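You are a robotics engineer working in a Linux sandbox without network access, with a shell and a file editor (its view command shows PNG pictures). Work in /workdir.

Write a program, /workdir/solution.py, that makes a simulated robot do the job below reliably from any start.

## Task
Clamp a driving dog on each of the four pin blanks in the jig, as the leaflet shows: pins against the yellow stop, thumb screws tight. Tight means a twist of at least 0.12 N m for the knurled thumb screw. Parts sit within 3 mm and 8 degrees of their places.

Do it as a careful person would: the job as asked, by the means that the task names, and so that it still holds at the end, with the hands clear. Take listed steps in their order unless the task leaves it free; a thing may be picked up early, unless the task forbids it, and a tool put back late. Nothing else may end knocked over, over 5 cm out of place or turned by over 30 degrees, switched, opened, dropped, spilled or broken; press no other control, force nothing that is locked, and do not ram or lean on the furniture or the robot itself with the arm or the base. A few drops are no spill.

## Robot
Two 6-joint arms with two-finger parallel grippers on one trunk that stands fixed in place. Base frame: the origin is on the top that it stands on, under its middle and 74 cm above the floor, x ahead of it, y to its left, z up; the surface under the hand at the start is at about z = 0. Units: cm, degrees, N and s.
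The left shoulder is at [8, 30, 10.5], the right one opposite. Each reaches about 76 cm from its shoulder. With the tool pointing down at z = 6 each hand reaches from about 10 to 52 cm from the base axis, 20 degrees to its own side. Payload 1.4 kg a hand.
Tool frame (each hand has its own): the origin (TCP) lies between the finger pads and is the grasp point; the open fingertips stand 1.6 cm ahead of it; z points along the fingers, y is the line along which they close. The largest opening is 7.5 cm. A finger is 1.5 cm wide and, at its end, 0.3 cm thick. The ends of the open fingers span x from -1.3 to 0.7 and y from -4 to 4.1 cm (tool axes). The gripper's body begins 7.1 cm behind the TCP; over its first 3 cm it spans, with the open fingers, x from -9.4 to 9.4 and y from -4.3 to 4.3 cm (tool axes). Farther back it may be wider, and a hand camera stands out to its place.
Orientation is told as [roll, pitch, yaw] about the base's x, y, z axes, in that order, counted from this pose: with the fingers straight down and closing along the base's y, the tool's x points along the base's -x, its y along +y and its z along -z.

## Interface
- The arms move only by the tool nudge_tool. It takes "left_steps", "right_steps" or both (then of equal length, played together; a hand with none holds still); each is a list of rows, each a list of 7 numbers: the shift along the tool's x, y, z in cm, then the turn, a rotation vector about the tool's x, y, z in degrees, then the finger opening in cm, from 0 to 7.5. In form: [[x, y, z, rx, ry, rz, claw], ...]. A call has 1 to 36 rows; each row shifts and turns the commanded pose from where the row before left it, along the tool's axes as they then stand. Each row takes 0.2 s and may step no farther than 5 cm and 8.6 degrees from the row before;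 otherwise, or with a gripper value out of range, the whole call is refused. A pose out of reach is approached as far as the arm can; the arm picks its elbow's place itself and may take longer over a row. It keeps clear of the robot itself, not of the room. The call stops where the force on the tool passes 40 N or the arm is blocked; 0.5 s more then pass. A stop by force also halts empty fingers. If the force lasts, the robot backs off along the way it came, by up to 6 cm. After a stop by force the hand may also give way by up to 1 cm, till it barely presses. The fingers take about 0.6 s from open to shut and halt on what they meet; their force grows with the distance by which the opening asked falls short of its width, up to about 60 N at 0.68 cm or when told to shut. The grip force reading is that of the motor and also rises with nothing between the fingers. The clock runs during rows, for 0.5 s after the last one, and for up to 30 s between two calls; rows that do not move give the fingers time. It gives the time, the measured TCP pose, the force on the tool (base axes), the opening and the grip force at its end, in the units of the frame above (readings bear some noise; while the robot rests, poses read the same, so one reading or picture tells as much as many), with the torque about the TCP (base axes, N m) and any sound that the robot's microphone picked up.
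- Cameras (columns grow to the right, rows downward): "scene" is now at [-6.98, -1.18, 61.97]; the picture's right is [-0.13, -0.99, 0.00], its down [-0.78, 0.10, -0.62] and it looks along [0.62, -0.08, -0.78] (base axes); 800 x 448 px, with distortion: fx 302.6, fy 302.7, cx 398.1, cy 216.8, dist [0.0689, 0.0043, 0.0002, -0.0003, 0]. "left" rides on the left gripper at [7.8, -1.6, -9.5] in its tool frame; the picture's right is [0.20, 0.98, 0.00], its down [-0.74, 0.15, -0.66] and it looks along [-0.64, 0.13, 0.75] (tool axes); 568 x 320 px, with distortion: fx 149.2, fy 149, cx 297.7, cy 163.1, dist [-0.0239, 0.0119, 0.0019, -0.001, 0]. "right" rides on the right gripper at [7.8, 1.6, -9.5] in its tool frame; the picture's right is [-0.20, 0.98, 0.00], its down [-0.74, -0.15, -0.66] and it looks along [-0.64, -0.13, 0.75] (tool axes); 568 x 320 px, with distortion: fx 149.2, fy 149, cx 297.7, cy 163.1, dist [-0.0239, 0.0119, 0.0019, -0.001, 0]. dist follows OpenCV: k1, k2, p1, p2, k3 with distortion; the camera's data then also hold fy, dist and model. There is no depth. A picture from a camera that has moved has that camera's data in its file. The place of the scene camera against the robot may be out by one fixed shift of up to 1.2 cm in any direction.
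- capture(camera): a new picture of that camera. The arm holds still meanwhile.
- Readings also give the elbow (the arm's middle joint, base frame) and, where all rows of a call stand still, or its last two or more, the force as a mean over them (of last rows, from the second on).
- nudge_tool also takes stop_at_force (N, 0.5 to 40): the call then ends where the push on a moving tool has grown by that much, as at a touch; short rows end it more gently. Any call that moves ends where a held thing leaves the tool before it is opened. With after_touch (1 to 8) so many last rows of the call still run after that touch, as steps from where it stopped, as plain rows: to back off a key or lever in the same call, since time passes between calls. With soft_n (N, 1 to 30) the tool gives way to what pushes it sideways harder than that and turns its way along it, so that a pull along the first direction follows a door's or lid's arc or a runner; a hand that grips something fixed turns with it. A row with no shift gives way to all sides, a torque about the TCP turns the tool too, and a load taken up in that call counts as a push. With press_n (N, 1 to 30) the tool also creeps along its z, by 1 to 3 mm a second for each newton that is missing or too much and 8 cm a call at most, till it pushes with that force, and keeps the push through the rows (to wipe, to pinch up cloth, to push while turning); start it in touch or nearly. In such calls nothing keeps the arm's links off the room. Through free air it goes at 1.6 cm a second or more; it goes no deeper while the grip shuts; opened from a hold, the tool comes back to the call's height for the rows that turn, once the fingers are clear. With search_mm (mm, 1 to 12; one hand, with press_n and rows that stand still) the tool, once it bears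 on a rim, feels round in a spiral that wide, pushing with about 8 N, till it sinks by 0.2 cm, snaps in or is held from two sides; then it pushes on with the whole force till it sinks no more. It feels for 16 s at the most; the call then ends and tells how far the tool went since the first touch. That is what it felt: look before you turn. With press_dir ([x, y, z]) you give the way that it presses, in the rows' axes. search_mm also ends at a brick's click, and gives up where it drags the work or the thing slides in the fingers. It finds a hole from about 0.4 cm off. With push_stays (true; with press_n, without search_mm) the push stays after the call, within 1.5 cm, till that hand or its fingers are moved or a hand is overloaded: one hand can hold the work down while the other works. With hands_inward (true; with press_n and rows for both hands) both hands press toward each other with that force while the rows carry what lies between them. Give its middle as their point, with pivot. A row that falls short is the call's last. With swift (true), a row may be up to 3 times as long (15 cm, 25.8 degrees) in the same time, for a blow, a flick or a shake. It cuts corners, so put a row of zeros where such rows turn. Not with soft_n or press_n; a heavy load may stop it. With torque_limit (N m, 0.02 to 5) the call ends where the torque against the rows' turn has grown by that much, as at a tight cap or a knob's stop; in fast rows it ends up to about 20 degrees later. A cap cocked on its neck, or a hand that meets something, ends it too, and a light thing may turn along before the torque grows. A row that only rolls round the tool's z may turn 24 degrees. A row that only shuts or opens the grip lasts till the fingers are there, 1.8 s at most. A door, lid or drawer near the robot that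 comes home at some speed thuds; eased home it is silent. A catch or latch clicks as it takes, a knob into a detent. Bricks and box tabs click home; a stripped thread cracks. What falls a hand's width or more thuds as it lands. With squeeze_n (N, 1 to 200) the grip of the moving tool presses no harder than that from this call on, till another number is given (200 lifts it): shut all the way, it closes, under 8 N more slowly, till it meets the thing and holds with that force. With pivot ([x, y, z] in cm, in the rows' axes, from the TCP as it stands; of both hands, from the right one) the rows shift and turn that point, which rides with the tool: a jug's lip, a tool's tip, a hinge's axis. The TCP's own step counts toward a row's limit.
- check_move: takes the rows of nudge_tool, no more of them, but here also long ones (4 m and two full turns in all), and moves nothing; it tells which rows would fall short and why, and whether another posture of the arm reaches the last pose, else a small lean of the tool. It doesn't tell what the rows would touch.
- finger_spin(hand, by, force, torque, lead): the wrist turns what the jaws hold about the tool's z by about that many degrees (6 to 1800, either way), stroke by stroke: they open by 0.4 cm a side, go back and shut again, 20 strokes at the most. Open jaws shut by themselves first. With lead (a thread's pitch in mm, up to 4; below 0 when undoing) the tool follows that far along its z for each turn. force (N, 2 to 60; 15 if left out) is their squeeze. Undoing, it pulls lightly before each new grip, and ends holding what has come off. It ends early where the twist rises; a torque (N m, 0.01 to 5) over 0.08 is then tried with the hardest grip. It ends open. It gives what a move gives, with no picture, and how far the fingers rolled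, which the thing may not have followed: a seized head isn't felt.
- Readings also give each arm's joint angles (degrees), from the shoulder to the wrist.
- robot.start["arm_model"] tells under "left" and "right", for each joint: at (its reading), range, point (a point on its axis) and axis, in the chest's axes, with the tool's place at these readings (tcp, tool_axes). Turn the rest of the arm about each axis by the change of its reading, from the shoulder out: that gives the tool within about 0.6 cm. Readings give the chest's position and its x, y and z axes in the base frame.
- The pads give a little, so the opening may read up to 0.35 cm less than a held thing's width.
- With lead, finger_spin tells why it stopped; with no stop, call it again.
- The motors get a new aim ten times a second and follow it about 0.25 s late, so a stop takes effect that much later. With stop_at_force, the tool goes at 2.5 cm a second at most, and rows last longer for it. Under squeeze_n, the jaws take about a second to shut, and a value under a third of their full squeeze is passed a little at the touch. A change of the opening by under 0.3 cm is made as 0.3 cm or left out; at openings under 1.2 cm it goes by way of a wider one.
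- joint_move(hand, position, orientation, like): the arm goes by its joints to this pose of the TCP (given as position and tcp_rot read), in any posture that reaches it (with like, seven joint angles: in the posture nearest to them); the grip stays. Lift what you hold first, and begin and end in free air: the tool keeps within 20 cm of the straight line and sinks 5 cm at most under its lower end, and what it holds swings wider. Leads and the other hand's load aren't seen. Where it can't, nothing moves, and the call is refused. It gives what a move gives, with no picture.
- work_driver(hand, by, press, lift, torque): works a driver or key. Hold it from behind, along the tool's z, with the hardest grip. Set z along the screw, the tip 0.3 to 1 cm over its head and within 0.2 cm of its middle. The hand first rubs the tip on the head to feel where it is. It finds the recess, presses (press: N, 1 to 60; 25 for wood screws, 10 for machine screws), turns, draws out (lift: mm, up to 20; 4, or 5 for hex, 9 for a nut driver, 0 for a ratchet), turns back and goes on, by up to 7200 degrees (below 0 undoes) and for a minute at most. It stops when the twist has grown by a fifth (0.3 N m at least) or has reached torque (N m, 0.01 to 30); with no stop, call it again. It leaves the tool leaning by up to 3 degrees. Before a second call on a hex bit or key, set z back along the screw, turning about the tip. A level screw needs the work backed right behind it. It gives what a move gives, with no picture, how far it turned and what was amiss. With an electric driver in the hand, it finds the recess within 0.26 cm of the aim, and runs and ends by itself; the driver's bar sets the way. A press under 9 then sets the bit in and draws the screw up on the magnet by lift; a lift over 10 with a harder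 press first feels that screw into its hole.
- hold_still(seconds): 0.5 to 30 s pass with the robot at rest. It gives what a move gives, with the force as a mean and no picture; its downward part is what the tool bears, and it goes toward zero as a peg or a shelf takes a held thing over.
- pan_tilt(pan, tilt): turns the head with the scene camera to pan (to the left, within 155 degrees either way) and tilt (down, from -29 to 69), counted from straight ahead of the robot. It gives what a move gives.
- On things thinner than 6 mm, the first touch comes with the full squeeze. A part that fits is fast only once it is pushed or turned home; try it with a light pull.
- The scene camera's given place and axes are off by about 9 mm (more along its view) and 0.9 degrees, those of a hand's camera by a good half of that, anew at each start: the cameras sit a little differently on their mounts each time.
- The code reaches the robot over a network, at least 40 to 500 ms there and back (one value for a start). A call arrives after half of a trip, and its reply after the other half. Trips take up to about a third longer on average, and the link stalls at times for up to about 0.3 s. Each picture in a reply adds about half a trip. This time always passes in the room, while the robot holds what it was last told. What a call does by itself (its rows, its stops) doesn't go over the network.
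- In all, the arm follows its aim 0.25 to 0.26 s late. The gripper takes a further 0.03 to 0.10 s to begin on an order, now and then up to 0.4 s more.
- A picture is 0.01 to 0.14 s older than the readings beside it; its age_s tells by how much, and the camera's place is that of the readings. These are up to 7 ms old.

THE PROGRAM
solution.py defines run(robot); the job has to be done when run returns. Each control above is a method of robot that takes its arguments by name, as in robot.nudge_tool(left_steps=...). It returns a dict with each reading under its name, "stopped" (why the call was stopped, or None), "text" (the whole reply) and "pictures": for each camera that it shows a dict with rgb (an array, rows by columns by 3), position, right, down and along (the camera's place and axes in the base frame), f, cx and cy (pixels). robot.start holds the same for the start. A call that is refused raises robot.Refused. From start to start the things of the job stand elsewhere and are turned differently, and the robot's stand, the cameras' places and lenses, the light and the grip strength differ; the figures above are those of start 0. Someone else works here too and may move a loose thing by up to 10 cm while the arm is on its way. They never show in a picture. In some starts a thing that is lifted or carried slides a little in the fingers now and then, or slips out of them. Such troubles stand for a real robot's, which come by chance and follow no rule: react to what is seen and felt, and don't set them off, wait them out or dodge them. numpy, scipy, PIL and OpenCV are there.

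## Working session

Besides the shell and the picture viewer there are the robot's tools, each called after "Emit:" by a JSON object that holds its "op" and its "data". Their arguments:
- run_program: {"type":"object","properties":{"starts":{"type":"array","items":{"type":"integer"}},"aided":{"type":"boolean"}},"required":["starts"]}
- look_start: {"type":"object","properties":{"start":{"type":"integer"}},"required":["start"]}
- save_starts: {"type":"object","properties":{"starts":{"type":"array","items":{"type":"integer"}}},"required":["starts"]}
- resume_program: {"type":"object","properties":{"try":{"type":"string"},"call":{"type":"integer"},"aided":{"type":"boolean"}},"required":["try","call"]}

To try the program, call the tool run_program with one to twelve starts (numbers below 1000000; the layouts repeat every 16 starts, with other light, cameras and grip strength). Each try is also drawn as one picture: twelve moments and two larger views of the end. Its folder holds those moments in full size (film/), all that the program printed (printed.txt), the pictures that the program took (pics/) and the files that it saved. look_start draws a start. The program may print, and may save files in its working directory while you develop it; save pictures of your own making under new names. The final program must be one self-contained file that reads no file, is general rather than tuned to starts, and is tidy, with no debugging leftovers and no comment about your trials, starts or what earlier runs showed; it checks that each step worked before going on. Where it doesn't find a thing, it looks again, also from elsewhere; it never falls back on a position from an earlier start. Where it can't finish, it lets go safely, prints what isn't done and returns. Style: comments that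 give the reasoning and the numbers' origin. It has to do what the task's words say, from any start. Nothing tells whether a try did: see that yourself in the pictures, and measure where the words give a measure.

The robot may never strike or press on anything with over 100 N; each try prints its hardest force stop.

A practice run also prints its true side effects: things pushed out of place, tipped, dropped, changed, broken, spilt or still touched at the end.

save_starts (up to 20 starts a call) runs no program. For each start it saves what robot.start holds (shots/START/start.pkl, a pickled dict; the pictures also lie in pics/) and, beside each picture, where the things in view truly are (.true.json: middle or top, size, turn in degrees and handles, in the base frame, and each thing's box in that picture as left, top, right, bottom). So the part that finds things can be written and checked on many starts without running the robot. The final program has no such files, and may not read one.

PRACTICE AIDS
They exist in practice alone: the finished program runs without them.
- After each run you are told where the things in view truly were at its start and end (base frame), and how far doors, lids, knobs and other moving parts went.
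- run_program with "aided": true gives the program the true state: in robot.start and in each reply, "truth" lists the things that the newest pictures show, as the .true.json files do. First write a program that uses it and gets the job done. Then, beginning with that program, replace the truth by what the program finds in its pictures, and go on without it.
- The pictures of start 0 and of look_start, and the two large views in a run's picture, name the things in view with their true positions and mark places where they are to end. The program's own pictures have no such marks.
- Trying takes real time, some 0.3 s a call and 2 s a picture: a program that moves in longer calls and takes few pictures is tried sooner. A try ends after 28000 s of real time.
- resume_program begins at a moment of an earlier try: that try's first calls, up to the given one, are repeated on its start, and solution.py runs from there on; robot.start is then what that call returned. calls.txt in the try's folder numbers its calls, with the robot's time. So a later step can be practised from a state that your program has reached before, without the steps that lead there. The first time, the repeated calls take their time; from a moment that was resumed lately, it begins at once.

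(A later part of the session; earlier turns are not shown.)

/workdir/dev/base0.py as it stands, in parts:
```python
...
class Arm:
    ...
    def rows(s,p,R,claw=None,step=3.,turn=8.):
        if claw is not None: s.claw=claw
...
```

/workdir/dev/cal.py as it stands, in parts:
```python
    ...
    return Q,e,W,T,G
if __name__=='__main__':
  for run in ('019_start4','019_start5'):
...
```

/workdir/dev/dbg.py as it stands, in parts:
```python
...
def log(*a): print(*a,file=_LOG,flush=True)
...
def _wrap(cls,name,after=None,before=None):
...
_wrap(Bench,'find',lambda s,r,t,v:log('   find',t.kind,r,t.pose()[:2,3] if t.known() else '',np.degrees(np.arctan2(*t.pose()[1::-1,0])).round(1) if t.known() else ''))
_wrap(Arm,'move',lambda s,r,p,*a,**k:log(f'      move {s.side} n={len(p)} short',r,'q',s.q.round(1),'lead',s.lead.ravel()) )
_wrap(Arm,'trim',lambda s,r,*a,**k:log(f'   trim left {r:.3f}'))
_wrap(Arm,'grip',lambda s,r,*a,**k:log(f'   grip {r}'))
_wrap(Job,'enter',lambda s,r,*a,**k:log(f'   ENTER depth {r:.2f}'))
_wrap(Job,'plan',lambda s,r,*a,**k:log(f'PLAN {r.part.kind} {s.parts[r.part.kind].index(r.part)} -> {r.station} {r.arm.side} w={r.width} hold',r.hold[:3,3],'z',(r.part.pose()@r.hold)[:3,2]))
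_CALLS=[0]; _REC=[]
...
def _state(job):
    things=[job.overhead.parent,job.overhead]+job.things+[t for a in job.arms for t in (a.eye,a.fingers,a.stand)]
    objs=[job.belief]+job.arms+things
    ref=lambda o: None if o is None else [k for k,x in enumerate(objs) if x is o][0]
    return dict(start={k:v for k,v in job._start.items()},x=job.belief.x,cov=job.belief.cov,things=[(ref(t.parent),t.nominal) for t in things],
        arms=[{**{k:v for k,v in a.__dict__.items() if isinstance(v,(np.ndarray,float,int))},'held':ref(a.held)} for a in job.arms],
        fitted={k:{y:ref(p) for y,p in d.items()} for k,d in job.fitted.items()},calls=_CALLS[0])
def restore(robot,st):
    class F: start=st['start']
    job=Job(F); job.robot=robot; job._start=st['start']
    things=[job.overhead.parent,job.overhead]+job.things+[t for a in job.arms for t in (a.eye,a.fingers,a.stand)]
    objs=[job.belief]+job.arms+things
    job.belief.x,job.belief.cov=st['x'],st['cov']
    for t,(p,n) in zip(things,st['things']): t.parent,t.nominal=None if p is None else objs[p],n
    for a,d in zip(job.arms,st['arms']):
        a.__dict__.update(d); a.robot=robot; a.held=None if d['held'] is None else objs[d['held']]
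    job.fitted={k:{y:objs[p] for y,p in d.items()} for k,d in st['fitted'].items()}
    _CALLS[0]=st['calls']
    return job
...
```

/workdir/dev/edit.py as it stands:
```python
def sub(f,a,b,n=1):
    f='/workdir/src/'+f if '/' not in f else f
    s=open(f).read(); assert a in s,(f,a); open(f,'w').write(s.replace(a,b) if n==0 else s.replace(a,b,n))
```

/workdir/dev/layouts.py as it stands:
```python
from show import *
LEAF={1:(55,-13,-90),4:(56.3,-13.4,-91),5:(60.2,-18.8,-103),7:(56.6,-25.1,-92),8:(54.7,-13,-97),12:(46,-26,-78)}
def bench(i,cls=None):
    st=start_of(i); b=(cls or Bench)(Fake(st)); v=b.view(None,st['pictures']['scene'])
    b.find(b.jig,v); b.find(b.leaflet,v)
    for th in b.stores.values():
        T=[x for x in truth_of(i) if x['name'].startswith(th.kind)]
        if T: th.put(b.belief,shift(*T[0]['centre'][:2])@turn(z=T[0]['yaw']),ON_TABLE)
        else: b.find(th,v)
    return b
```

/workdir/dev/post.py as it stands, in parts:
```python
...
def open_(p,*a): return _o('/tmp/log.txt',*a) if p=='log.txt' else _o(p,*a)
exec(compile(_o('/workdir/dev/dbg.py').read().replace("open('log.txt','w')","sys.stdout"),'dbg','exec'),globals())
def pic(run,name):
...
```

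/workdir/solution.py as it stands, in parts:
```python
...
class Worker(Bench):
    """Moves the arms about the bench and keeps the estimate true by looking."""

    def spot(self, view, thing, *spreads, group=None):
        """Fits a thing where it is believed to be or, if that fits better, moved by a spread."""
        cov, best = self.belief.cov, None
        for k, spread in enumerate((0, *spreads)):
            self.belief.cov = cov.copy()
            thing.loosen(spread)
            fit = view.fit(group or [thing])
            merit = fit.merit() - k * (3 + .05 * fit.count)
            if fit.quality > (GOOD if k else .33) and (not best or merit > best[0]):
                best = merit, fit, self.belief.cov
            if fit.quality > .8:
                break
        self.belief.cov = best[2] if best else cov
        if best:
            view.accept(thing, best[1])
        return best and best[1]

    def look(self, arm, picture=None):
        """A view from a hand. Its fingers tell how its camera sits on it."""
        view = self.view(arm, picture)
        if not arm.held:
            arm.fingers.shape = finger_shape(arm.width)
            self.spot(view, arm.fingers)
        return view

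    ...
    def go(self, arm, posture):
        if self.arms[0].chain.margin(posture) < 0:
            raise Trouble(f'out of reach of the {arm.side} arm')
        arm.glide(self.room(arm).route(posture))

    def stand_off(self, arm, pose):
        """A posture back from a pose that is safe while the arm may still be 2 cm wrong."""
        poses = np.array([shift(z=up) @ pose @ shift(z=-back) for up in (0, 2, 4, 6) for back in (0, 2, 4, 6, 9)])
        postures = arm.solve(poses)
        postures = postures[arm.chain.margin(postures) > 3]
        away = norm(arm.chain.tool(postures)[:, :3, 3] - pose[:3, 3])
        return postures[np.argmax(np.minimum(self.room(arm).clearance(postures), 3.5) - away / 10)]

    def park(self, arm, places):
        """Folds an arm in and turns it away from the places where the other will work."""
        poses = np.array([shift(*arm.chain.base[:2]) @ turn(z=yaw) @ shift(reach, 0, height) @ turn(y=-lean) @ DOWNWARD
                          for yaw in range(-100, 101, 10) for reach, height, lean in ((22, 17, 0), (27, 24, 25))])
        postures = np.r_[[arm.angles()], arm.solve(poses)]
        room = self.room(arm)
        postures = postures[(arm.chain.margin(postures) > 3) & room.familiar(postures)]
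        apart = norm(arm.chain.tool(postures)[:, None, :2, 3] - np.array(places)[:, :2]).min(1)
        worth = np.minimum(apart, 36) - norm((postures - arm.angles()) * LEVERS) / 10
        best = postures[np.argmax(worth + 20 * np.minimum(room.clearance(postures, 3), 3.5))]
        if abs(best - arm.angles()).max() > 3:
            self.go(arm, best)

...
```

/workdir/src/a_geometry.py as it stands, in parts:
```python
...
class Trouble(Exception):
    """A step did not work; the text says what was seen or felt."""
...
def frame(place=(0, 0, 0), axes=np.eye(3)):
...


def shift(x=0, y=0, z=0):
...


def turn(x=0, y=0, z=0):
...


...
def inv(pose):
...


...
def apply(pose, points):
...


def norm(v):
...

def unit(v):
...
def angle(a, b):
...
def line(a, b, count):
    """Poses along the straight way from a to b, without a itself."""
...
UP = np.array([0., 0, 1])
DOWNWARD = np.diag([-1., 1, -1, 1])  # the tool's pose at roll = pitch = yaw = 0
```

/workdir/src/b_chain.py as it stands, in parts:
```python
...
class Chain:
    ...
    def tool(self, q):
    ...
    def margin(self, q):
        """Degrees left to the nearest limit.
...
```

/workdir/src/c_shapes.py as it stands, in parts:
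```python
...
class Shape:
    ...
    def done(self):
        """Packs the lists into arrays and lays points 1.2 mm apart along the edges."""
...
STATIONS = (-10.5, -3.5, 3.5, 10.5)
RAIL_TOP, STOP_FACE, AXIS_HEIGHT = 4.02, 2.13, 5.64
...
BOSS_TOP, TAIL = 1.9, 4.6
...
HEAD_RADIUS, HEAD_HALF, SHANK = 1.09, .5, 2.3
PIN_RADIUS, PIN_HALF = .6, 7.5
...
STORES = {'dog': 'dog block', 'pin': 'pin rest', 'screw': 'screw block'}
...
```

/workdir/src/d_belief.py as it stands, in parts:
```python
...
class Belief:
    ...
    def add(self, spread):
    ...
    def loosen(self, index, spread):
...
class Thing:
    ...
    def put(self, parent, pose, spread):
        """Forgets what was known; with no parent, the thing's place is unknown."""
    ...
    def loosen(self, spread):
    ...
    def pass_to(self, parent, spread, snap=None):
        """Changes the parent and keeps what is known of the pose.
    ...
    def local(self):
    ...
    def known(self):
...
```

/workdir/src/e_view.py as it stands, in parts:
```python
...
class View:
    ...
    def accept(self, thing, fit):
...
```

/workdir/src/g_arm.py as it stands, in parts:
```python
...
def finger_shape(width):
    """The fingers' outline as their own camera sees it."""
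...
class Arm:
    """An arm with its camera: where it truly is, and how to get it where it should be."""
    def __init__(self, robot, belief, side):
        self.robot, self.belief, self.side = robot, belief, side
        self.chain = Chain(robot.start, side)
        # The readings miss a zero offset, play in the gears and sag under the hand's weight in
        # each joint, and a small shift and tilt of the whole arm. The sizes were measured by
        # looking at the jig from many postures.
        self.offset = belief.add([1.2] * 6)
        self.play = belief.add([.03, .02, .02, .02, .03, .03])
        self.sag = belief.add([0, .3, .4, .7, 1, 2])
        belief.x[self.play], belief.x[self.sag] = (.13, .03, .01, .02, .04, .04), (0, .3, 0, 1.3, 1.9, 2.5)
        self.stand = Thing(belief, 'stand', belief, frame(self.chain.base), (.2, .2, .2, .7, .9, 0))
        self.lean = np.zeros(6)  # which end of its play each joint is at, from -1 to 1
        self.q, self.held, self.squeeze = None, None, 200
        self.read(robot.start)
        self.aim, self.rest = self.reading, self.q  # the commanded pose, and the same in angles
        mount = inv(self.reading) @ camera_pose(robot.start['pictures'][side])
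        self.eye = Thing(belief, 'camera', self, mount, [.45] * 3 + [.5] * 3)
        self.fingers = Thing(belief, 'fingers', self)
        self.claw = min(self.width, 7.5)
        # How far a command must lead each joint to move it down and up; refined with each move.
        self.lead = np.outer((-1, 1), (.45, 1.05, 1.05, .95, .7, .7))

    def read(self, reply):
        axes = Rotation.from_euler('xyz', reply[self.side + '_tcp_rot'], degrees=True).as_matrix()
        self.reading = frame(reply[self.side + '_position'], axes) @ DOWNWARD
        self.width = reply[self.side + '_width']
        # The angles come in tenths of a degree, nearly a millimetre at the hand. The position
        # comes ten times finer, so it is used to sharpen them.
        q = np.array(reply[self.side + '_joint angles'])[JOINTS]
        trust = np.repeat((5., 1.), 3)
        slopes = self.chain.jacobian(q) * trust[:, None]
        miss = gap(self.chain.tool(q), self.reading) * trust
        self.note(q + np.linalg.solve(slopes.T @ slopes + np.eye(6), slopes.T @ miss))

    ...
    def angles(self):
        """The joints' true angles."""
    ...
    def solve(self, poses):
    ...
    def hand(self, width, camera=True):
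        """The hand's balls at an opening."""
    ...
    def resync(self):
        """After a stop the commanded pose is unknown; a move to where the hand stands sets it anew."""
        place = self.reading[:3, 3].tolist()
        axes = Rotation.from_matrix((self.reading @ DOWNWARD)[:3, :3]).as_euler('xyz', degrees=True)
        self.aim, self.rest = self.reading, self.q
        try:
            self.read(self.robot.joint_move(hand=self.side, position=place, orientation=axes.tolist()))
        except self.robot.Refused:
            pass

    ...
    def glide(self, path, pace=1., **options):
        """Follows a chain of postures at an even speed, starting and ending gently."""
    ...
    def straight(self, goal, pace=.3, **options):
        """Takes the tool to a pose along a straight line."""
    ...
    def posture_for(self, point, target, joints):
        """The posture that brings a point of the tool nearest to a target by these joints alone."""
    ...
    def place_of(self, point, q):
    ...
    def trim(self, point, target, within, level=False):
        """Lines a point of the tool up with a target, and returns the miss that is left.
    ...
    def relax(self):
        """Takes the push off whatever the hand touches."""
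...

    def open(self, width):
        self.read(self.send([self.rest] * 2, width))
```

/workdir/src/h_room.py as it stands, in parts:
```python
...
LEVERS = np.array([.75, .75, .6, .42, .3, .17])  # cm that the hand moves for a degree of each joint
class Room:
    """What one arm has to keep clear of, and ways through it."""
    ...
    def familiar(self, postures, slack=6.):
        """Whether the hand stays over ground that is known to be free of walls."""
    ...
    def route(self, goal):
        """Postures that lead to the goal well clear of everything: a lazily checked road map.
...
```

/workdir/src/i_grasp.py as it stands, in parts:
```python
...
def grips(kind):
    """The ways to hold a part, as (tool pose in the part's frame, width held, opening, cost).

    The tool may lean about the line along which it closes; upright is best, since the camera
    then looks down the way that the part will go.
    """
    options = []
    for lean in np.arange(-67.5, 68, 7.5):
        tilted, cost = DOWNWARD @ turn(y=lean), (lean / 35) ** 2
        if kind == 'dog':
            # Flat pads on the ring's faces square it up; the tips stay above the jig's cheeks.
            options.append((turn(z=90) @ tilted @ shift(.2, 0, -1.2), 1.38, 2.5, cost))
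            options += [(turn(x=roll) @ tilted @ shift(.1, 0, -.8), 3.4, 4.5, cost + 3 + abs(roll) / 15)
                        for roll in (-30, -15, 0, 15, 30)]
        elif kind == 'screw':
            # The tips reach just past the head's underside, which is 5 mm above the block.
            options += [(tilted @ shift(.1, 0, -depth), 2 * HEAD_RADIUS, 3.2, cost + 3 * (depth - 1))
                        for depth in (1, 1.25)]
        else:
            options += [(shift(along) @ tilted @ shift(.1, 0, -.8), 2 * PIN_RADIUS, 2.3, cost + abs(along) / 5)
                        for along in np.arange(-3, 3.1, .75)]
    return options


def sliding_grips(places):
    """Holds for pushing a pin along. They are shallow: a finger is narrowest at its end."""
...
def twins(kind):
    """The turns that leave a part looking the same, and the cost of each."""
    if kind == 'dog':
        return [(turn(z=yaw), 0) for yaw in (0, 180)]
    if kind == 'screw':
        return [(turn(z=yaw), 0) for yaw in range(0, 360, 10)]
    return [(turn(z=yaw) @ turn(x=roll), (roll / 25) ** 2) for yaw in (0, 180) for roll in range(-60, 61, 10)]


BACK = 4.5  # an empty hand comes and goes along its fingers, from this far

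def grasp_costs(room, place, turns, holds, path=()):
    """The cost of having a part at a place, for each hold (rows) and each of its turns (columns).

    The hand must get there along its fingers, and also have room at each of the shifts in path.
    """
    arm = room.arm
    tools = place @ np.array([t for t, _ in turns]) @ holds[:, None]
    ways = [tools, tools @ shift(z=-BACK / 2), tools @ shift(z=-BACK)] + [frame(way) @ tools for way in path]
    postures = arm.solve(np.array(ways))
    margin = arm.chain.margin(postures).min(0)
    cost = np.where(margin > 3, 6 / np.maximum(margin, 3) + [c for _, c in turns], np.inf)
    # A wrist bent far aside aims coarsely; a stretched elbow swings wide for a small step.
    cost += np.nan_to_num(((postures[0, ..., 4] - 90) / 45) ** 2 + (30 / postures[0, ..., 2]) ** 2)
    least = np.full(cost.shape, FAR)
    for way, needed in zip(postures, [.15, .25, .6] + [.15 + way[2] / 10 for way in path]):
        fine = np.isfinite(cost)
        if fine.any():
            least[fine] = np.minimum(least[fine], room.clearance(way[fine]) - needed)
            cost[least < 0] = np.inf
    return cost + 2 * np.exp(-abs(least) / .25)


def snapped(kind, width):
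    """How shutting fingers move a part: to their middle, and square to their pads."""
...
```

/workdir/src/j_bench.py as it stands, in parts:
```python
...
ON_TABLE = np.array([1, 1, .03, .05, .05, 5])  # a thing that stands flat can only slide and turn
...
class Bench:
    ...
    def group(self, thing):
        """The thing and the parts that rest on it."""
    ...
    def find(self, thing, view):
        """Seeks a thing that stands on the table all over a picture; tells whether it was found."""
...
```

```bash
cd /workdir && . dev/env.sh && cd dev && python - <<'E'
from edit import sub
f='g_arm.py'
sub(f,'''        try:
            self.read(self.robot.joint_move(hand=self.side, position=place, orientation=axes.tolist()))''','''        like = np.insert(self.q, 2, 0).tolist()
        try:
            self.read(self.robot.joint_move(hand=self.side, position=place, orientation=axes.tolist(), like=like))''')
sub(f,"        self.width = reply[self.side + '_width']\n","        self.width, self.twist = reply[self.side + '_width'], reply[self.side + '_moment'][2]\n")
sub(f,"self.q, self.held, self.squeeze = None, None, 200","self.q, self.held = None, None")
sub(f,'''    def open(self, width):
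        self.read(''','''    def open(self, width):
        self.held = None
        if self.claw != width:
            self.read(''')
f='i_grasp.py'
sub(f,'''            options += [(shift(along) @ tilted @ shift(.1, 0, -.8), 2 * PIN_RADIUS, 2.3, cost + abs(along) / 5)
                        for along in np.arange(-3, 3.1, .75)]''','''            # A pin is best held in the middle; its end is for when nothing else is within reach.
            options += [(shift(along) @ tilted @ shift(.1, 0, -1), 2 * PIN_RADIUS, 2.3, cost + (along / 2) ** 2)
                        for along in (-6.2, -2.4, -1.6, -.8, 0, .8, 1.6, 2.4, 6.2)]''')
sub(f,"for roll in range(-60, 61, 10)]","for roll in range(-63, 64, 9)]")
sub(f,"(roll / 25) ** 2","(roll / 30) ** 2")
E
cat > ../src/k_eyes.py <<'E'
# ------------------------------------------------------------------------ looking and moving

# The share of an outline's points that lie on edges. Chance alone gives up to 0.25 at a given
# place, and up to 0.45 at the best place that a search can find.
SEEN, FOUND = .33, .5


class Worker(Bench):
    """Moves the arms about the bench and keeps the estimate true by looking."""

    def spot(self, view, thing, *spreads, group=None):
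        """Fits a thing where it is believed to be or, if that fits better, moved by a spread."""
        cov, best = self.belief.cov, None
        for k, spread in enumerate((0, *spreads)):
            self.belief.cov = cov.copy()
            thing.loosen(spread)
            fit = view.fit(group or [thing])
            merit = fit.merit() - k * (2 + .04 * fit.count)
            if fit.quality > (FOUND if k or thing.kind not in STORES else SEEN) and (not best or merit > best[0]):
                best = merit, fit, self.belief.cov
            if fit.quality > .75:
                break
        self.belief.cov = best[2] if best else cov
        if best:
            view.accept(thing, best[1])
        return best and best[1]

    def look(self, arm, picture=None):
        """A view from a hand. Its fingers tell how its camera sits on it."""
        view = self.view(arm, picture)
        if not arm.held:
            arm.fingers.shape = finger_shape(arm.width)
            self.spot(view, arm.fingers)
        return view

    def room(self, arm, **options):
        return Room(self, arm, max(arm.width, arm.claw), loaded=True, **options)

    def go(self, arm, posture):
        if arm.chain.margin(posture) < 0:
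            raise Trouble(f'out of reach of the {arm.side} arm')
        arm.glide(self.room(arm).route(posture))

    def stand_off(self, arm, pose):
        """A posture back from a pose that is safe while the arm may still be 2 cm wrong."""
        poses = np.array([shift(z=up) @ pose @ shift(z=-back) for up in (0, 2, 4, 6) for back in (0, 2, 4, 6, 9)])
        postures = arm.solve(poses)
        worth = np.minimum(self.room(arm).clearance(np.nan_to_num(postures)), 3.5) - norm(poses[:, :3, 3] - pose[:3, 3]) / 10
        return postures[np.argmax(np.where(arm.chain.margin(postures) > 3, worth, -99))]

    def folded(self, arm):
        """The clear postures with the hand high up near its own base, looking outward."""
        poses = [shift(*arm.chain.base[:2]) @ turn(z=yaw) @ shift(reach, 0, 18) @ DOWNWARD
                 for yaw in range(-100, 101, 10) for reach in (16, 22)]
        postures, room = arm.solve(np.array(poses)), self.room(arm)
        postures = postures[(arm.chain.margin(postures) > 3) & room.familiar(postures)]
        clearance = room.clearance(postures)
        return postures[clearance >= min(3.5, clearance.max())]

    def park(self, arm, places):
        """Folds an arm in and turns it away from the places where the other will work."""
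        postures = np.r_[[arm.angles()], self.folded(arm)]
        apart = norm(arm.chain.tool(postures)[:, None, :2, 3] - np.array(places)[:, :2]).min(1)
        best = np.argmax(np.minimum(apart, 36) - norm((postures - arm.angles()) * LEVERS) / 10)
        if norm(postures[best] - postures[0]) > 5:
            self.go(arm, postures[best])

    def lookouts(self):
        """Ever new views: from the head, from the hands, and with each arm folded in and swung about."""
        yield self.view()
        for arm in self.arms:
            yield self.look(arm)
        used = {arm: [] for arm in self.arms}
        for _ in range(4):
            for arm in sorted(self.arms, key=lambda arm: norm(arm.chain.base - self.heart())):
                postures = self.folded(arm)
                swing = abs(postures[:, :1] - [arm.q[0], *used[arm]])
                fresh = (swing[:, 1:] > 25).all(1)
                if fresh.any():
                    self.go(arm, postures[fresh][swing[fresh, 0].argmin()])
                    used[arm].append(arm.q[0])
                    yield self.view()
                    yield self.look(arm)
        pan, tilt = self.robot.start['head pan, tilt']
        for aside in (35, -35, 0):
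            self.robot.pan_tilt(pan=pan + aside, tilt=tilt - abs(aside) / 3)
            yield self.view()

    def heart(self):
        return self.jig.pose()[:3, 3] if self.jig.known() else np.zeros(3)

    def seek(self, things):
        """Looks from one place after another till all these things are found."""
        things = list(things)
        for view in self.lookouts() if things else ():
            if not self.leaflet.known():
                self.find(self.leaflet, view)
            things = [thing for thing in things if not self.find(thing, view)]
            if not things:
                break
        if things:
            raise Trouble('not found: ' + ', '.join(thing.kind for thing in things))

    def survey(self):
        start = self.robot.start['pictures']
        for arm in self.arms:
            self.look(arm, start[arm.side])
        view = self.view(None, start['scene'])
        missing = [thing for thing in (self.jig, self.leaflet, *self.stores.values()) if not self.find(thing, view)]
        if self.leaflet in missing:  # it is tall and easily toppled, so look farther out for it too
            missing.remove(self.leaflet)
            pan, tilt = self.robot.start['head pan, tilt']
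            self.robot.pan_tilt(pan=pan, tilt=tilt - 20)
            self.find(self.leaflet, self.view())
            self.robot.pan_tilt(pan=pan, tilt=tilt)
        self.seek(missing)


E
cat > ../src/l_hand.py <<'E'
# -------------------------------------------------------------------------- taking and putting

SQUEEZE = {'dog': 35, 'pin': 50, 'screw': 35}  # all steel; a pin held off its middle needs the most
SLIPPED = np.array([.4, .4, .4, 8, 8, 8])
TIPS = {'dog': TAIL, 'screw': SHANK}  # how far below its origin the end is that goes into a hole
LIFTS = {'dog': 4.2, 'pin': 2.5, 'screw': 3}  # enough to get a part out of any hole or notch


class Grasp:
    """An arm's hold on a part: one of its grips, taken on one of its twins."""

    def __init__(self, arm, part, grip, twin):
        self.arm, self.part, self.twin = arm, part, twin
        self.hold, self.width, self.opening = twin @ grip[0], grip[1], grip[2]


class Handler(Worker):
    """Takes parts from where they are and puts them into holes and notches."""

    def see_home(self, view, home):
        """Fits what a part rests on, or is to rest on. Of those only the stores can be moved."""
        if home.kind in STORES.values():
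            if not self.spot(view, home, ON_TABLE / 3, ON_TABLE * 2, group=self.group(home)):
                raise Trouble(f'the {home.kind} is not where it was')
        elif not self.spot(view, self.jig) and view.fit([self.jig]).count > 150:
            raise Trouble('the jig is not where it was')
        elif home is not self.jig:
            self.spot(view, home)

    def see_part(self, arm, part, *spreads):
        view = self.look(arm)
        self.see_home(view, part.parent)
        return self.spot(view, part, *spreads)

    def see_held(self, arm, home):
        view = self.look(arm)
        self.see_home(view, home)
        return self.spot(view, arm.held, SLIPPED / 3, SLIPPED)

    def reach(self, grasp):
        """Brings the open fingers round the part, looking at it ever closer."""
        arm, part = grasp.arm, grasp.part

        def pose(back):
            return part.pose() @ grasp.hold @ shift(z=-back)

        arm.open(grasp.opening)
        if not norm((arm.solve(pose(BACK)) - arm.angles()) * LEVERS) < 10:
            self.go(arm, self.stand_off(arm, pose(BACK)))
            self.see_part(arm, part)
        self.go(arm, arm.solve(pose(BACK)))
        seen = self.see_part(arm, part)
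        arm.straight(pose(2.5))
        if not (self.see_part(arm, part) or seen):
            raise Trouble(f'the {part.kind} is not where it was')
        arm.straight(pose(0), .15)
        arm.trim(np.array([0, 0, 1.]), pose(-1)[:3, 3], .08, level=True)

    def clasp(self, grasp):
        arm, part = grasp.arm, grasp.part
        width = arm.grip(SQUEEZE[part.kind])
        if not -.4 < width - grasp.width < .15:
            arm.open(grasp.opening)
            raise Trouble(f'the fingers shut to {width} cm on a {part.kind}')
        part.pass_to(arm, (.03, .03, .03, .5, .5, .5), snapped(part.kind, grasp.width))
        arm.held = part

    def take(self, grasp):
        arm, home = grasp.arm, grasp.part.parent
        self.reach(grasp)
        self.clasp(grasp)
        arm.straight(shift(z=LIFTS[grasp.part.kind]) @ arm.pose(), .2)
        home.loosen(ON_TABLE * (.1, .1, 0, 0, 0, .1))  # it may have been dragged a little

    def bring(self, grasp, home, seat, height):
        """Carries the held part to a height above a seat on home; returns the seat's handiest twin."""
        arm, part = grasp.arm, grasp.part
        turns = [(t @ inv(grasp.twin), cost) for t, cost in twins(part.kind)]
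        cost = grasp_costs(Room(self, arm, grasp.opening), home.pose() @ seat, turns, grasp.hold[None], [height * UP], -.2)
        if not np.isfinite(cost.min()):
            raise Trouble(f'there is no room to put the {part.kind} down')
        seat = seat @ turns[cost.argmin()][0]

        def above():
            return shift(z=height) @ home.pose() @ seat @ inv(part.local())

        self.go(arm, self.stand_off(arm, above()))
        self.see_held(arm, home)
        self.go(arm, arm.solve(above()))
        self.see_held(arm, home)
        return seat

    def probe(self, arm, home, mouth, aside):
        """Aims the held part's tip at the mouth of a hole, sinks it, and returns how deep it got."""
        part, tip = arm.held, np.array([0, 0, -TIPS[arm.held.kind]])
        # The hover is the posture of first touch with the shoulder alone turned back.
        q = arm.solve(home.pose() @ mouth @ frame(-tip) @ inv(part.local()))
        point = apply(part.local(), tip)
        q[1] += .65 / (arm.place_of(point, q + (0, 1, 0, 0, 0, 0)) - arm.place_of(point, q))[2]
        arm.glide([q], .25)
        for _ in range(4):
            self.see_held(arm, home)
            before, point, target = arm.q, apply(part.local(), tip), (home.pose() @ mouth)[:3, 3]
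            arm.trim(point, target + aside, .035)
            if abs(arm.q - before).max() < .05:
                break
        arm.move(np.linspace(arm.angles(), arm.posture_for(point, target - .9 * UP, [1]), 6)[1:], hold=2, free=False)
        return target[2] - arm.place_of(point, arm.angles())[2]

    def insert(self, grasp, home, seat, depth):
        """Puts the held dog or screw into a hole that takes so much of it, and lets go."""
        arm, part = grasp.arm, grasp.part
        seat = self.bring(grasp, home, seat, depth + 2)
        mouth = seat @ shift(z=depth - TIPS[part.kind])
        # The camera is least sure along its own line of sight, so later tries feel along that.
        along = unit(arm.eye.pose()[:3, 2] * (1, 1, 0))
        across = np.cross(UP, along)
        for x, y in ((0, 0), (0, 0), (.1, 0), (-.1, 0), (0, .1), (0, -.1), (.2, 0), (-.2, 0), (.3, 0), (-.3, 0)):
            # On the rim the arm gives way by 2 mm; in the hole it gets 7 mm deep or more.
            if self.probe(arm, home, mouth, x * along + y * across) > .5:
                break
        else:
            raise Trouble(f'the {part.kind} does not find its hole')
        if depth > 1:
            arm.straight(shift(z=.1) @ home.pose() @ seat @ inv(part.local()), .15, free=False)

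    def lay(self, grasp, home, seat):
        """Lowers the held pin into its V blocks or notches."""
        arm, pin = grasp.arm, grasp.part
        seat = self.bring(grasp, home, seat, 3)
        arm.straight(shift(z=1.1) @ home.pose() @ seat @ inv(pin.local()), .2)
        self.see_held(arm, home)
        arm.straight(shift(z=-.05) @ home.pose() @ seat @ inv(pin.local()), .1, free=False)

    def let_go(self, grasp, home, seat, spread):
        """Leaves the part to settle on its seat, draws back, and tells whether it is seen there."""
        arm, part = grasp.arm, grasp.part
        arm.relax()
        arm.open(grasp.opening)
        part.put(home, seat, spread)
        arm.straight(arm.pose() @ shift(z=-BACK))
        return self.see_part(arm, part)


E
cat > ../src/m_job.py <<'E'
# ----------------------------------------------------------------------------------- the job

# Where each part is let go at a station: the dog seated; the pin in the V blocks, 4 mm short of
# its dog; the screw on the start of the thread, which lies 7.7 mm down in the boss.
THREAD_DEPTH = .77
ON_THREAD = shift(z=BOSS_TOP + SHANK - THREAD_DEPTH)
TARGETS = {'dog': shift(0, 0, AXIS_HEIGHT), 'pin': shift(-1.1 - PIN_HALF, 0, AXIS_HEIGHT),
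           'screw': shift(0, 0, AXIS_HEIGHT) @ ON_THREAD}
SCREWED_HOME = AXIS_HEIGHT + PIN_RADIUS + SHANK  # the head's height with the tip on the pin
SETTLED = (.04, .04, .02, 1.5, 1, 1.5)  # a dog's play in its hole and between its cheeks


class Job(Handler):
    def __init__(self, robot):
        super().__init__(robot)
        self.fitted = {kind: {} for kind in STORES}  # the part at each station
        self.done = {kind: set() for kind in STORES}  # the stations at which it passed its check

    def costs(self, arm, kind, place, lift, skip=()):
        """The cost of each grip with a part at a place, and the twin that goes with it."""
        options, turns = grips(kind), twins(kind)
        cost = np.zeros((len(options), len(turns)))
        for opening in {option[2] for option in options}:
            chosen = [k for k, option in enumerate(options) if option[2] == opening]
            holds = np.array([options[k][0] for k in chosen])
            cost[chosen] = grasp_costs(Room(self, arm, opening, skip, alone=True), place, turns, holds, [lift * UP])
        return cost.min(1), cost.argmin(1)

    def plan(self, kind):
        """Pairs the parts that are left with the open stations; returns a grasp and a station."""
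        parts = [part for part in self.parts[kind] if part.known() and part not in self.fitted[kind].values()]
        stations = [y for y in STATIONS if y not in self.fitted[kind]]
        options = grips(kind)
        takes = np.array([[self.costs(arm, kind, part.pose(), LIFTS[kind], [part]) for arm in self.arms]
                          for part in parts])
        gives = np.array([[self.costs(arm, kind, self.jig.pose() @ shift(y=y) @ TARGETS[kind], 3 + 2 * (kind == 'dog'))
                           for arm in self.arms] for y in stations])
        total = takes[:, None, :, 0] + gives[None, :, :, 0] + [option[3] for option in options]
        least = np.minimum(total.min((2, 3)), 99)
        # Hard stations come first, while there is room, and hard parts last, when there is room.
        i, j = min(zip(*linear_sum_assignment(least)),
                   key=lambda p: least[p] + takes[p[0], :, 0].min() - 2 * min(gives[p[1], :, 0].min(), 20))
        if least[i, j] == 99:
            raise Trouble(f'no arm can bring a {kind} to an open station')
        side, k = np.unravel_index(total[i, j].argmin(), total.shape[2:])
        return Grasp(self.arms[side], parts[i], options[k], twins(kind)[int(takes[i, side, 1, k])][0]), stations[j]

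    def make_room(self, arm, *places):
        self.park(self.arms[arm is self.arms[0]], [self.jig.pose()[:3, 3], *places])

    def place(self, grasp, station):
        """Puts the held part in at a station."""
        part, kind = grasp.part, grasp.part.kind
        seat = shift(y=station) @ TARGETS[kind]
        if kind == 'dog':
            self.insert(grasp, self.jig, seat, RAIL_TOP + TAIL - AXIS_HEIGHT)
            spread = SETTLED
        elif kind == 'pin':
            self.lay(grasp, self.jig, seat)
            seat, spread = self.lying(part, station)
        else:
            self.insert(grasp, self.fitted['dog'][station], ON_THREAD, THREAD_DEPTH)
            spread = (.04, .04, .08, .5, .5, 0)
        self.fitted[kind][station] = part
        if not self.let_go(grasp, self.jig, seat, spread):
            raise Trouble(f'the {kind} is not seen at its station')

    def lying(self, pin, station):
        """The pin as it will lie in the V blocks once it is let go."""
        return shift((inv(self.jig.pose()) @ pin.pose())[0, 3], station, AXIS_HEIGHT), (.15, .01, .01, 0, .05, .05)

    def sliding_grasp(self, arms, pin, left):
        """The best hold for pushing a pin on, and the stroke for which the V blocks leave it room."""
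        holds, extra = sliding_grips(np.arange(-9.2, -7.5, .2) - pin.local()[0, 3])
        turns = twins('pin')
        for arm in arms:
            room = Room(self, arm, 2.3, [pin], alone=True)
            first = grasp_costs(room, pin.pose(), turns, holds) + extra[:, None]
            for stroke in (left + .1, left / 2):
                cost = first + grasp_costs(room, pin.pose() @ shift(stroke), turns, holds)
                k, j = np.unravel_index(cost.argmin(), cost.shape)
                if np.isfinite(cost[k, j]):
                    return Grasp(arm, pin, (holds[k], 2 * PIN_RADIUS, 2.3), turns[j][0]), stroke
        raise Trouble('there is no room to slide the pin')

    def nearest_first(self, part):
        return sorted(self.arms, key=lambda arm: norm((arm.pose() - part.pose())[:3, 3]))

    def push_home(self, station):
        """Slides a pin through its dog till it is seen against the stop."""
        pin = self.fitted['pin'][station]
        for _ in range(6):
            left = STOP_FACE - PIN_HALF - pin.local()[0, 3]
            if left < .15:
                return
            grasp, stroke = self.sliding_grasp(self.nearest_first(pin), pin, left)
            arm = grasp.arm
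            self.make_room(arm, pin.pose()[:3, 3])
            self.reach(grasp)
            # Aiming 2.5 mm too low and 4 mm too far presses it into the Vs and on the stop with 2 N.
            start = shift(z=-.25) @ pin.pose() @ grasp.hold
            end = frame(self.jig.pose()[:3, 0] * (stroke + .3 * (stroke > left))) @ start
            self.clasp(grasp)
            arm.move(arm.solve(np.r_[[start] * 2, line(start, end, int(stroke / .35) + 2)]), hold=2, free=False)
            self.let_go(grasp, self.jig, *self.lying(pin, station))
        raise Trouble('the pin does not reach the stop')

    def turning_grasp(self, arms, screw):
        """The hold that lets a hand swing farthest round a screw, and the turns along that swing."""
        turns = [(turn(z=-yaw), 0) for yaw in range(0, 720, 8)]  # clockwise from above, twice round
        leans = np.arange(-45, 46, 5)
        holds = np.array([DOWNWARD @ turn(y=lean) @ shift(.1, 0, -1.1) for lean in leans])
        low = screw.pose() @ shift(z=SCREWED_HOME - screw.local()[2, 3])
        best = 0, None
        for arm in arms:
            room = Room(self, arm, 3.6, [screw], alone=True)
            fine = np.isfinite(grasp_costs(room, low, turns, holds, [UP], .3, 2))
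            postures = arm.solve(low @ np.array([t for t, _ in turns]) @ holds[:, None])
            # Near a stretched elbow, or past a joint's limit, a small turn needs a large move.
            fine[:, 1:] &= abs(np.diff(postures, axis=1)).max(2) < 11
            for hold, lean, row in zip(holds, leans, fine):
                run = 0
                for k, clear in enumerate(row):
                    run = (run + 1) * clear
                    worth = min(run, 25) / (1 + ((lean + 5) / 30) ** 2)
                    if run > 3 and worth > best[0]:
                        best = worth, (arm, hold, np.array([t for t, _ in turns[k + 1 - run:k + 1]]))
            if best[0] > 8:
                break
        if not best[1]:
            raise Trouble('there is no room to turn the screw')
        arm, hold, swing = best[1]
        spare = max(len(swing) - 25, 0) // 2
        swing = swing[spare:spare + 25]
        return Grasp(arm, screw, (hold, 2 * HEAD_RADIUS, 3.6), swing[0]), swing @ hold

    def tighten(self, station):
        """Turns a screw, stroke by stroke, till it is down on the pin and the pads slip on its head.

        The pads pass on 0.013 N m for each newton of squeeze, so 30 N gives about 0.4 N m, three
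        times what is asked for. The running thread takes under 0.05 N m.
        """
        screw = self.fitted['screw'][station]
        grasp, swing = self.turning_grasp(self.nearest_first(screw), screw)
        arm = grasp.arm
        self.make_room(arm, screw.pose()[:3, 3])
        self.reach(grasp)
        pitch, twists, firm = .1, [], 0
        sinking = np.array([shift(z=-pitch * k * 8 / 360) for k in range(len(swing))])
        for _ in range(int(12 * 360 / 8 / len(swing))):  # it takes six turns
            path = arm.solve(screw.pose() @ sinking @ swing)
            if not -.4 < arm.grip(30) - grasp.width < .15:
                arm.open(grasp.opening)
                raise Trouble('the screw is not between the fingers')
            arm.move(path[1:], free=False)
            twists.append(arm.twist)
            arm.open(grasp.opening)
            arm.move(path[-2::-1])
            screw.loosen((0, 0, .07, 0, 0, 0))
            self.see_part(arm, screw)
            idle = min(*twists, abs(arm.twist) + .1)
            firm = firm + 1 if twists[-1] > idle + .18 else 0
            if firm == 2:
                break
        arm.straight(arm.pose() @ shift(z=-BACK))
        self.see_part(arm, screw)
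        if firm < 2 or screw.local()[2, 3] > SCREWED_HOME + .2:
            raise Trouble('the screw is not tight on its pin')

    def fit_next(self, kind):
        waiting = [y for y in self.fitted[kind] if y not in self.done[kind]]
        if waiting:
            station = waiting[0]
        else:
            grasp, station = self.plan(kind)
            self.make_room(grasp.arm, grasp.part.pose()[:3, 3], apply(self.jig.pose(), (-5, station, 0)))
            self.take(grasp)
            self.place(grasp, station)
        if kind == 'pin':
            self.push_home(station)
        if kind == 'screw':
            self.tighten(station)
        self.done[kind].add(station)


E
rm ../src/l_job.py
python - <<'E'
from edit import sub
f='i_grasp.py'
sub(f,"def grasp_costs(room, place, turns, holds, path=()):","def grasp_costs(room, place, turns, holds, path=(), spare=0., back=BACK):")
sub(f,"shift(z=-BACK / 2), tools @ shift(z=-BACK)]","shift(z=-back / 2), tools @ shift(z=-back)]")
sub(f,"room.clearance(way[fine]) - needed)","room.clearance(way[fine]) - needed - spare)")
f='/workdir/dev/dbg.py'
sub(f,"_wrap(Job,'enter',","_wrap(Handler,'probe',")
sub(f,"log(f'PLAN {r.part.kind} {s.parts[r.part.kind].index(r.part)} -> {r.station} {r.arm.side} w={r.width} hold',r.hold[:3,3],'z',(r.part.pose()@r.hold)[:3,2]))","log(f'PLAN {r[0].part.kind} {s.parts[r[0].part.kind].index(r[0].part)} -> {r[1]} {r[0].arm.side} w={r[0].width} hold',r[0].hold[:3,3],'z',(r[0].part.pose()@r[0].hold)[:3,2]))\n_wrap(Job,'turning_grasp',lambda s,r,*a:log('TURN',r[0].arm.side,len(r[1]),'z',r[1][0][:3,2]))\n_wrap(Job,'sliding_grasp',lambda s,r,*a:log('SLIDE',r[0].arm.side,'stroke',round(r[1],2),'z',r[0].hold[:3,2]))")
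sub(f,"f'      move {s.side} n={len(p)} short',r,'q',s.q.round(1),'lead',s.lead.ravel())","f'      move {s.side} n={len(p)} short',r,'q',s.q.round(1),'tw',s.twist,'w',s.width,'lead',s.lead.ravel())")
sub(f,"for k,d in job.fitted.items()},calls","for k,d in job.fitted.items()},done=job.done,calls")
sub(f,"    _CALLS[0]=st['calls']","    _CALLS[0]=st['calls']; job.done=st['done']")
E
cat > dry.py <<'E'
"""dry run: ideal joints, no pictures; tests the planning on the saved layouts"""
from layouts import *
class Ideal:
    class Refused(Exception): pass
    def __init__(s,st): s.start=st
def dry(i,kinds=('dog','pin','screw')):
    t0=time.time(); j=bench(i,Job); LEAFS={}
    worst=[9,None]; rows=[0]
    def move(self,postures,**k):
        postures=np.array(postures); assert np.isfinite(postures).all()
        rows[0]+=len(postures)+4
        c=Room(j,self,self.width,[p for k in j.parts.values() for p in k if norm((p.pose()-self.pose())[:3,3])<8]).clearance(postures).min()
        if c<worst[0]: worst[:]=round(c,2),sys._getframe(3).f_code.co_name
        self.q=postures[-1]; self.twist=.1
        if self.claw==0 and not self.held:
            j.n+=1; self.twist=.5*(j.n>2)
    Arm.move=move; Arm.error=lambda s,l,w:np.zeros(6); Arm.relax=lambda s:None; Arm.trim=lambda s,*a,**k:0
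    def op(s,w): s.held=None; s.width=s.claw=w
    def grip(s,f): s.width=j.w; s.claw=0; return j.w
    Arm.open=op; Arm.grip=grip
    Job.look=lambda s,*a:None; Job.see_home=lambda s,*a:None; Job.spot=lambda s,*a,**k:True
    def reach(s,g): j.w=g.width; j.n=0; Handler.reach(s,g)
    Job.reach=reach
    def tg(s,arms,screw):
        r=TG(s,arms,screw); screw.nominal[2,3]=SCREWED_HOME; print(f' turn{r[0].arm.side[0]}{len(r[1])}/{angle(r[1][0][:3,2],-UP):.0f}',end=''); return r
    def sg(s,*a):
        r=SG(s,*a); print(f' slide{r[0].arm.side[0]}{r[1]:.1f}/{angle(r[0].hold[:3,2],-UP):.0f}',end=''); return r
    def pl(s,kind):
        g,y=PL(s,kind); print(f' | {g.arm.side[0]}{STATIONS.index(y)} w{g.width} a{g.hold[0,3]:.1f} l{angle((g.part.pose()@g.hold)[:3,2],-UP):.0f}',end=''); return g,y
    Job.turning_grasp,Job.sliding_grasp,Job.plan=tg,sg,pl
    print('layout',i,'leaflet',j.leaflet.known())
    try:
        for kind in kinds:
            print('  ',kind,end='')
            while len(j.done[kind])<4: j.fit_next(kind)
            print()
    except Trouble as e:
        import traceback; print('\n   TROUBLE',e,[f.name for f in traceback.extract_tb(e.__traceback__)])
    print('   worst',worst,'rows',rows[0],'time',round(time.time()-t0),flush=True)
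    return j
TG,SG,PL=Job.turning_grasp,Job.sliding_grasp,Job.plan
if __name__=='__main__':
    for i in sys.argv[1:]: dry(int(i))
E
(python dry.py 4 0 3 > /tmp/d1.txt 2>&1 &) ; python dry.py 12 6 15 > /tmp/d2.txt 2>&1; sleep 20; cat /tmp/d1.txt /tmp/d2.txt
```

```text
layout 4 leaflet True
   dog | r0 w1.38 a0.0 l0Traceback (most recent call last):
  File "/workdir/dev/dry.py", line 43, in <module>
    for i in sys.argv[1:]: dry(int(i))
                           ~~~^^^^^^^^
  File "/workdir/dev/dry.py", line 35, in dry
    while len(j.done[kind])<4: j.fit_next(kind)
                               ~~~~~~~~~~^^^^^^
  File "/workdir/src/m_job.py", line 176, in fit_next
    self.make_room(grasp.arm, grasp.part.pose()[:3, 3], apply(self.jig.pose(), (-5, station, 0)))
    ~~~~~~~~~~~~~~^^^^^^^^^^^^^^^^^^^^^^^^^^^^^^^^^^^^^^^^^^^^^^^^^^^^^^^^^^^^^^^^^^^^^^^^^^^^^^^
  File "/workdir/src/m_job.py", line 49, in make_room
    self.park(self.arms[arm is self.arms[0]], [self.jig.pose()[:3, 3], *places])
    ~~~~~~~~~^^^^^^^^^^^^^^^^^^^^^^^^^^^^^^^^^^^^^^^^^^^^^^^^^^^^^^^^^^^^^^^^^^^
  File "/workdir/src/k_eyes.py", line 62, in park
    postures = np.r_[[arm.angles()], self.folded(arm)]
                                     ~~~~~~~~~~~^^^^^
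  File "/workdir/src/k_eyes.py", line 58, in folded
    return postures[clearance >= min(3.5, clearance.max())]
                                          ~~~~~~~~~~~~~^^
    return umr_maximum(a, axis, None, out, keepdims, initial, where)
ValueError: zero-size array to reduction operation maximum which has no identity
layout 12 leaflet True
   dog | r2 w1.38 a0.0 l8Traceback (most recent call last):
  File "/workdir/dev/dry.py", line 43, in <module>
    for i in sys.argv[1:]: dry(int(i))
                           ~~~^^^^^^^^
  File "/workdir/dev/dry.py", line 35, in dry
    while len(j.done[kind])<4: j.fit_next(kind)
                               ~~~~~~~~~~^^^^^^
  File "/workdir/src/m_job.py", line 176, in fit_next
    self.make_room(grasp.arm, grasp.part.pose()[:3, 3], apply(self.jig.pose(), (-5, station, 0)))
    ~~~~~~~~~~~~~~^^^^^^^^^^^^^^^^^^^^^^^^^^^^^^^^^^^^^^^^^^^^^^^^^^^^^^^^^^^^^^^^^^^^^^^^^^^^^^^
  File "/workdir/src/m_job.py", line 49, in make_room
    self.park(self.arms[arm is self.arms[0]], [self.jig.pose()[:3, 3], *places])
    ~~~~~~~~~^^^^^^^^^^^^^^^^^^^^^^^^^^^^^^^^^^^^^^^^^^^^^^^^^^^^^^^^^^^^^^^^^^^
  File "/workdir/src/k_eyes.py", line 62, in park
    postures = np.r_[[arm.angles()], self.folded(arm)]
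                                     ~~~~~~~~~~~^^^^^
  File "/workdir/src/k_eyes.py", line 58, in folded
    return postures[clearance >= min(3.5, clearance.max())]
                                          ~~~~~~~~~~~~~^^
    return umr_maximum(a, axis, None, out, keepdims, initial, where)
ValueError: zero-size array to reduction operation maximum which has no identity
```

```bash
cd /workdir; ls; ls src dev; wc -l src/*.py; cat dev/env.sh; cat dev/build.py
```

```text
dev
pics
runs
shots
solution.py
src
start0
dev:
ba.py
base0.py
build.py
cal.py
dbg.py
dry.py
e1.py
e2.py
e3.py
edit.py
env.sh
fing.pkl
fing.py
kin0.py
layouts.py
lib.py
parts.py
post.py
sheet.py
show.py
vis0.py
x1.py
x2.py
x3.py
x4.py
x5.py

src:
a_geometry.py
b_chain.py
c_shapes.py
d_belief.py
e_view.py
f_plan_view.py
g_arm.py
h_room.py
i_grasp.py
j_bench.py
k_eyes.py
l_hand.py
m_job.py
   76 src/a_geometry.py
  120 src/b_chain.py
  166 src/c_shapes.py
  103 src/d_belief.py
  206 src/e_view.py
  108 src/f_plan_view.py
  233 src/g_arm.py
  100 src/h_room.py
   82 src/i_grasp.py
   83 src/j_bench.py
  118 src/k_eyes.py
  144 src/l_hand.py
  185 src/m_job.py
 1724 total
export OPENBLAS_NUM_THREADS=1 MALLOC_TRIM_THRESHOLD_=1000000000 MALLOC_MMAP_THRESHOLD_=1000000000
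import glob,sys
src=''.join(open(f).read() for f in sorted(glob.glob('/workdir/src/[a-y]_*.py')))
for f in sys.argv[1:]: src+='\n'+open(f).read()
open('/workdir/solution.py','w').write(src.rstrip()+'\n')
```

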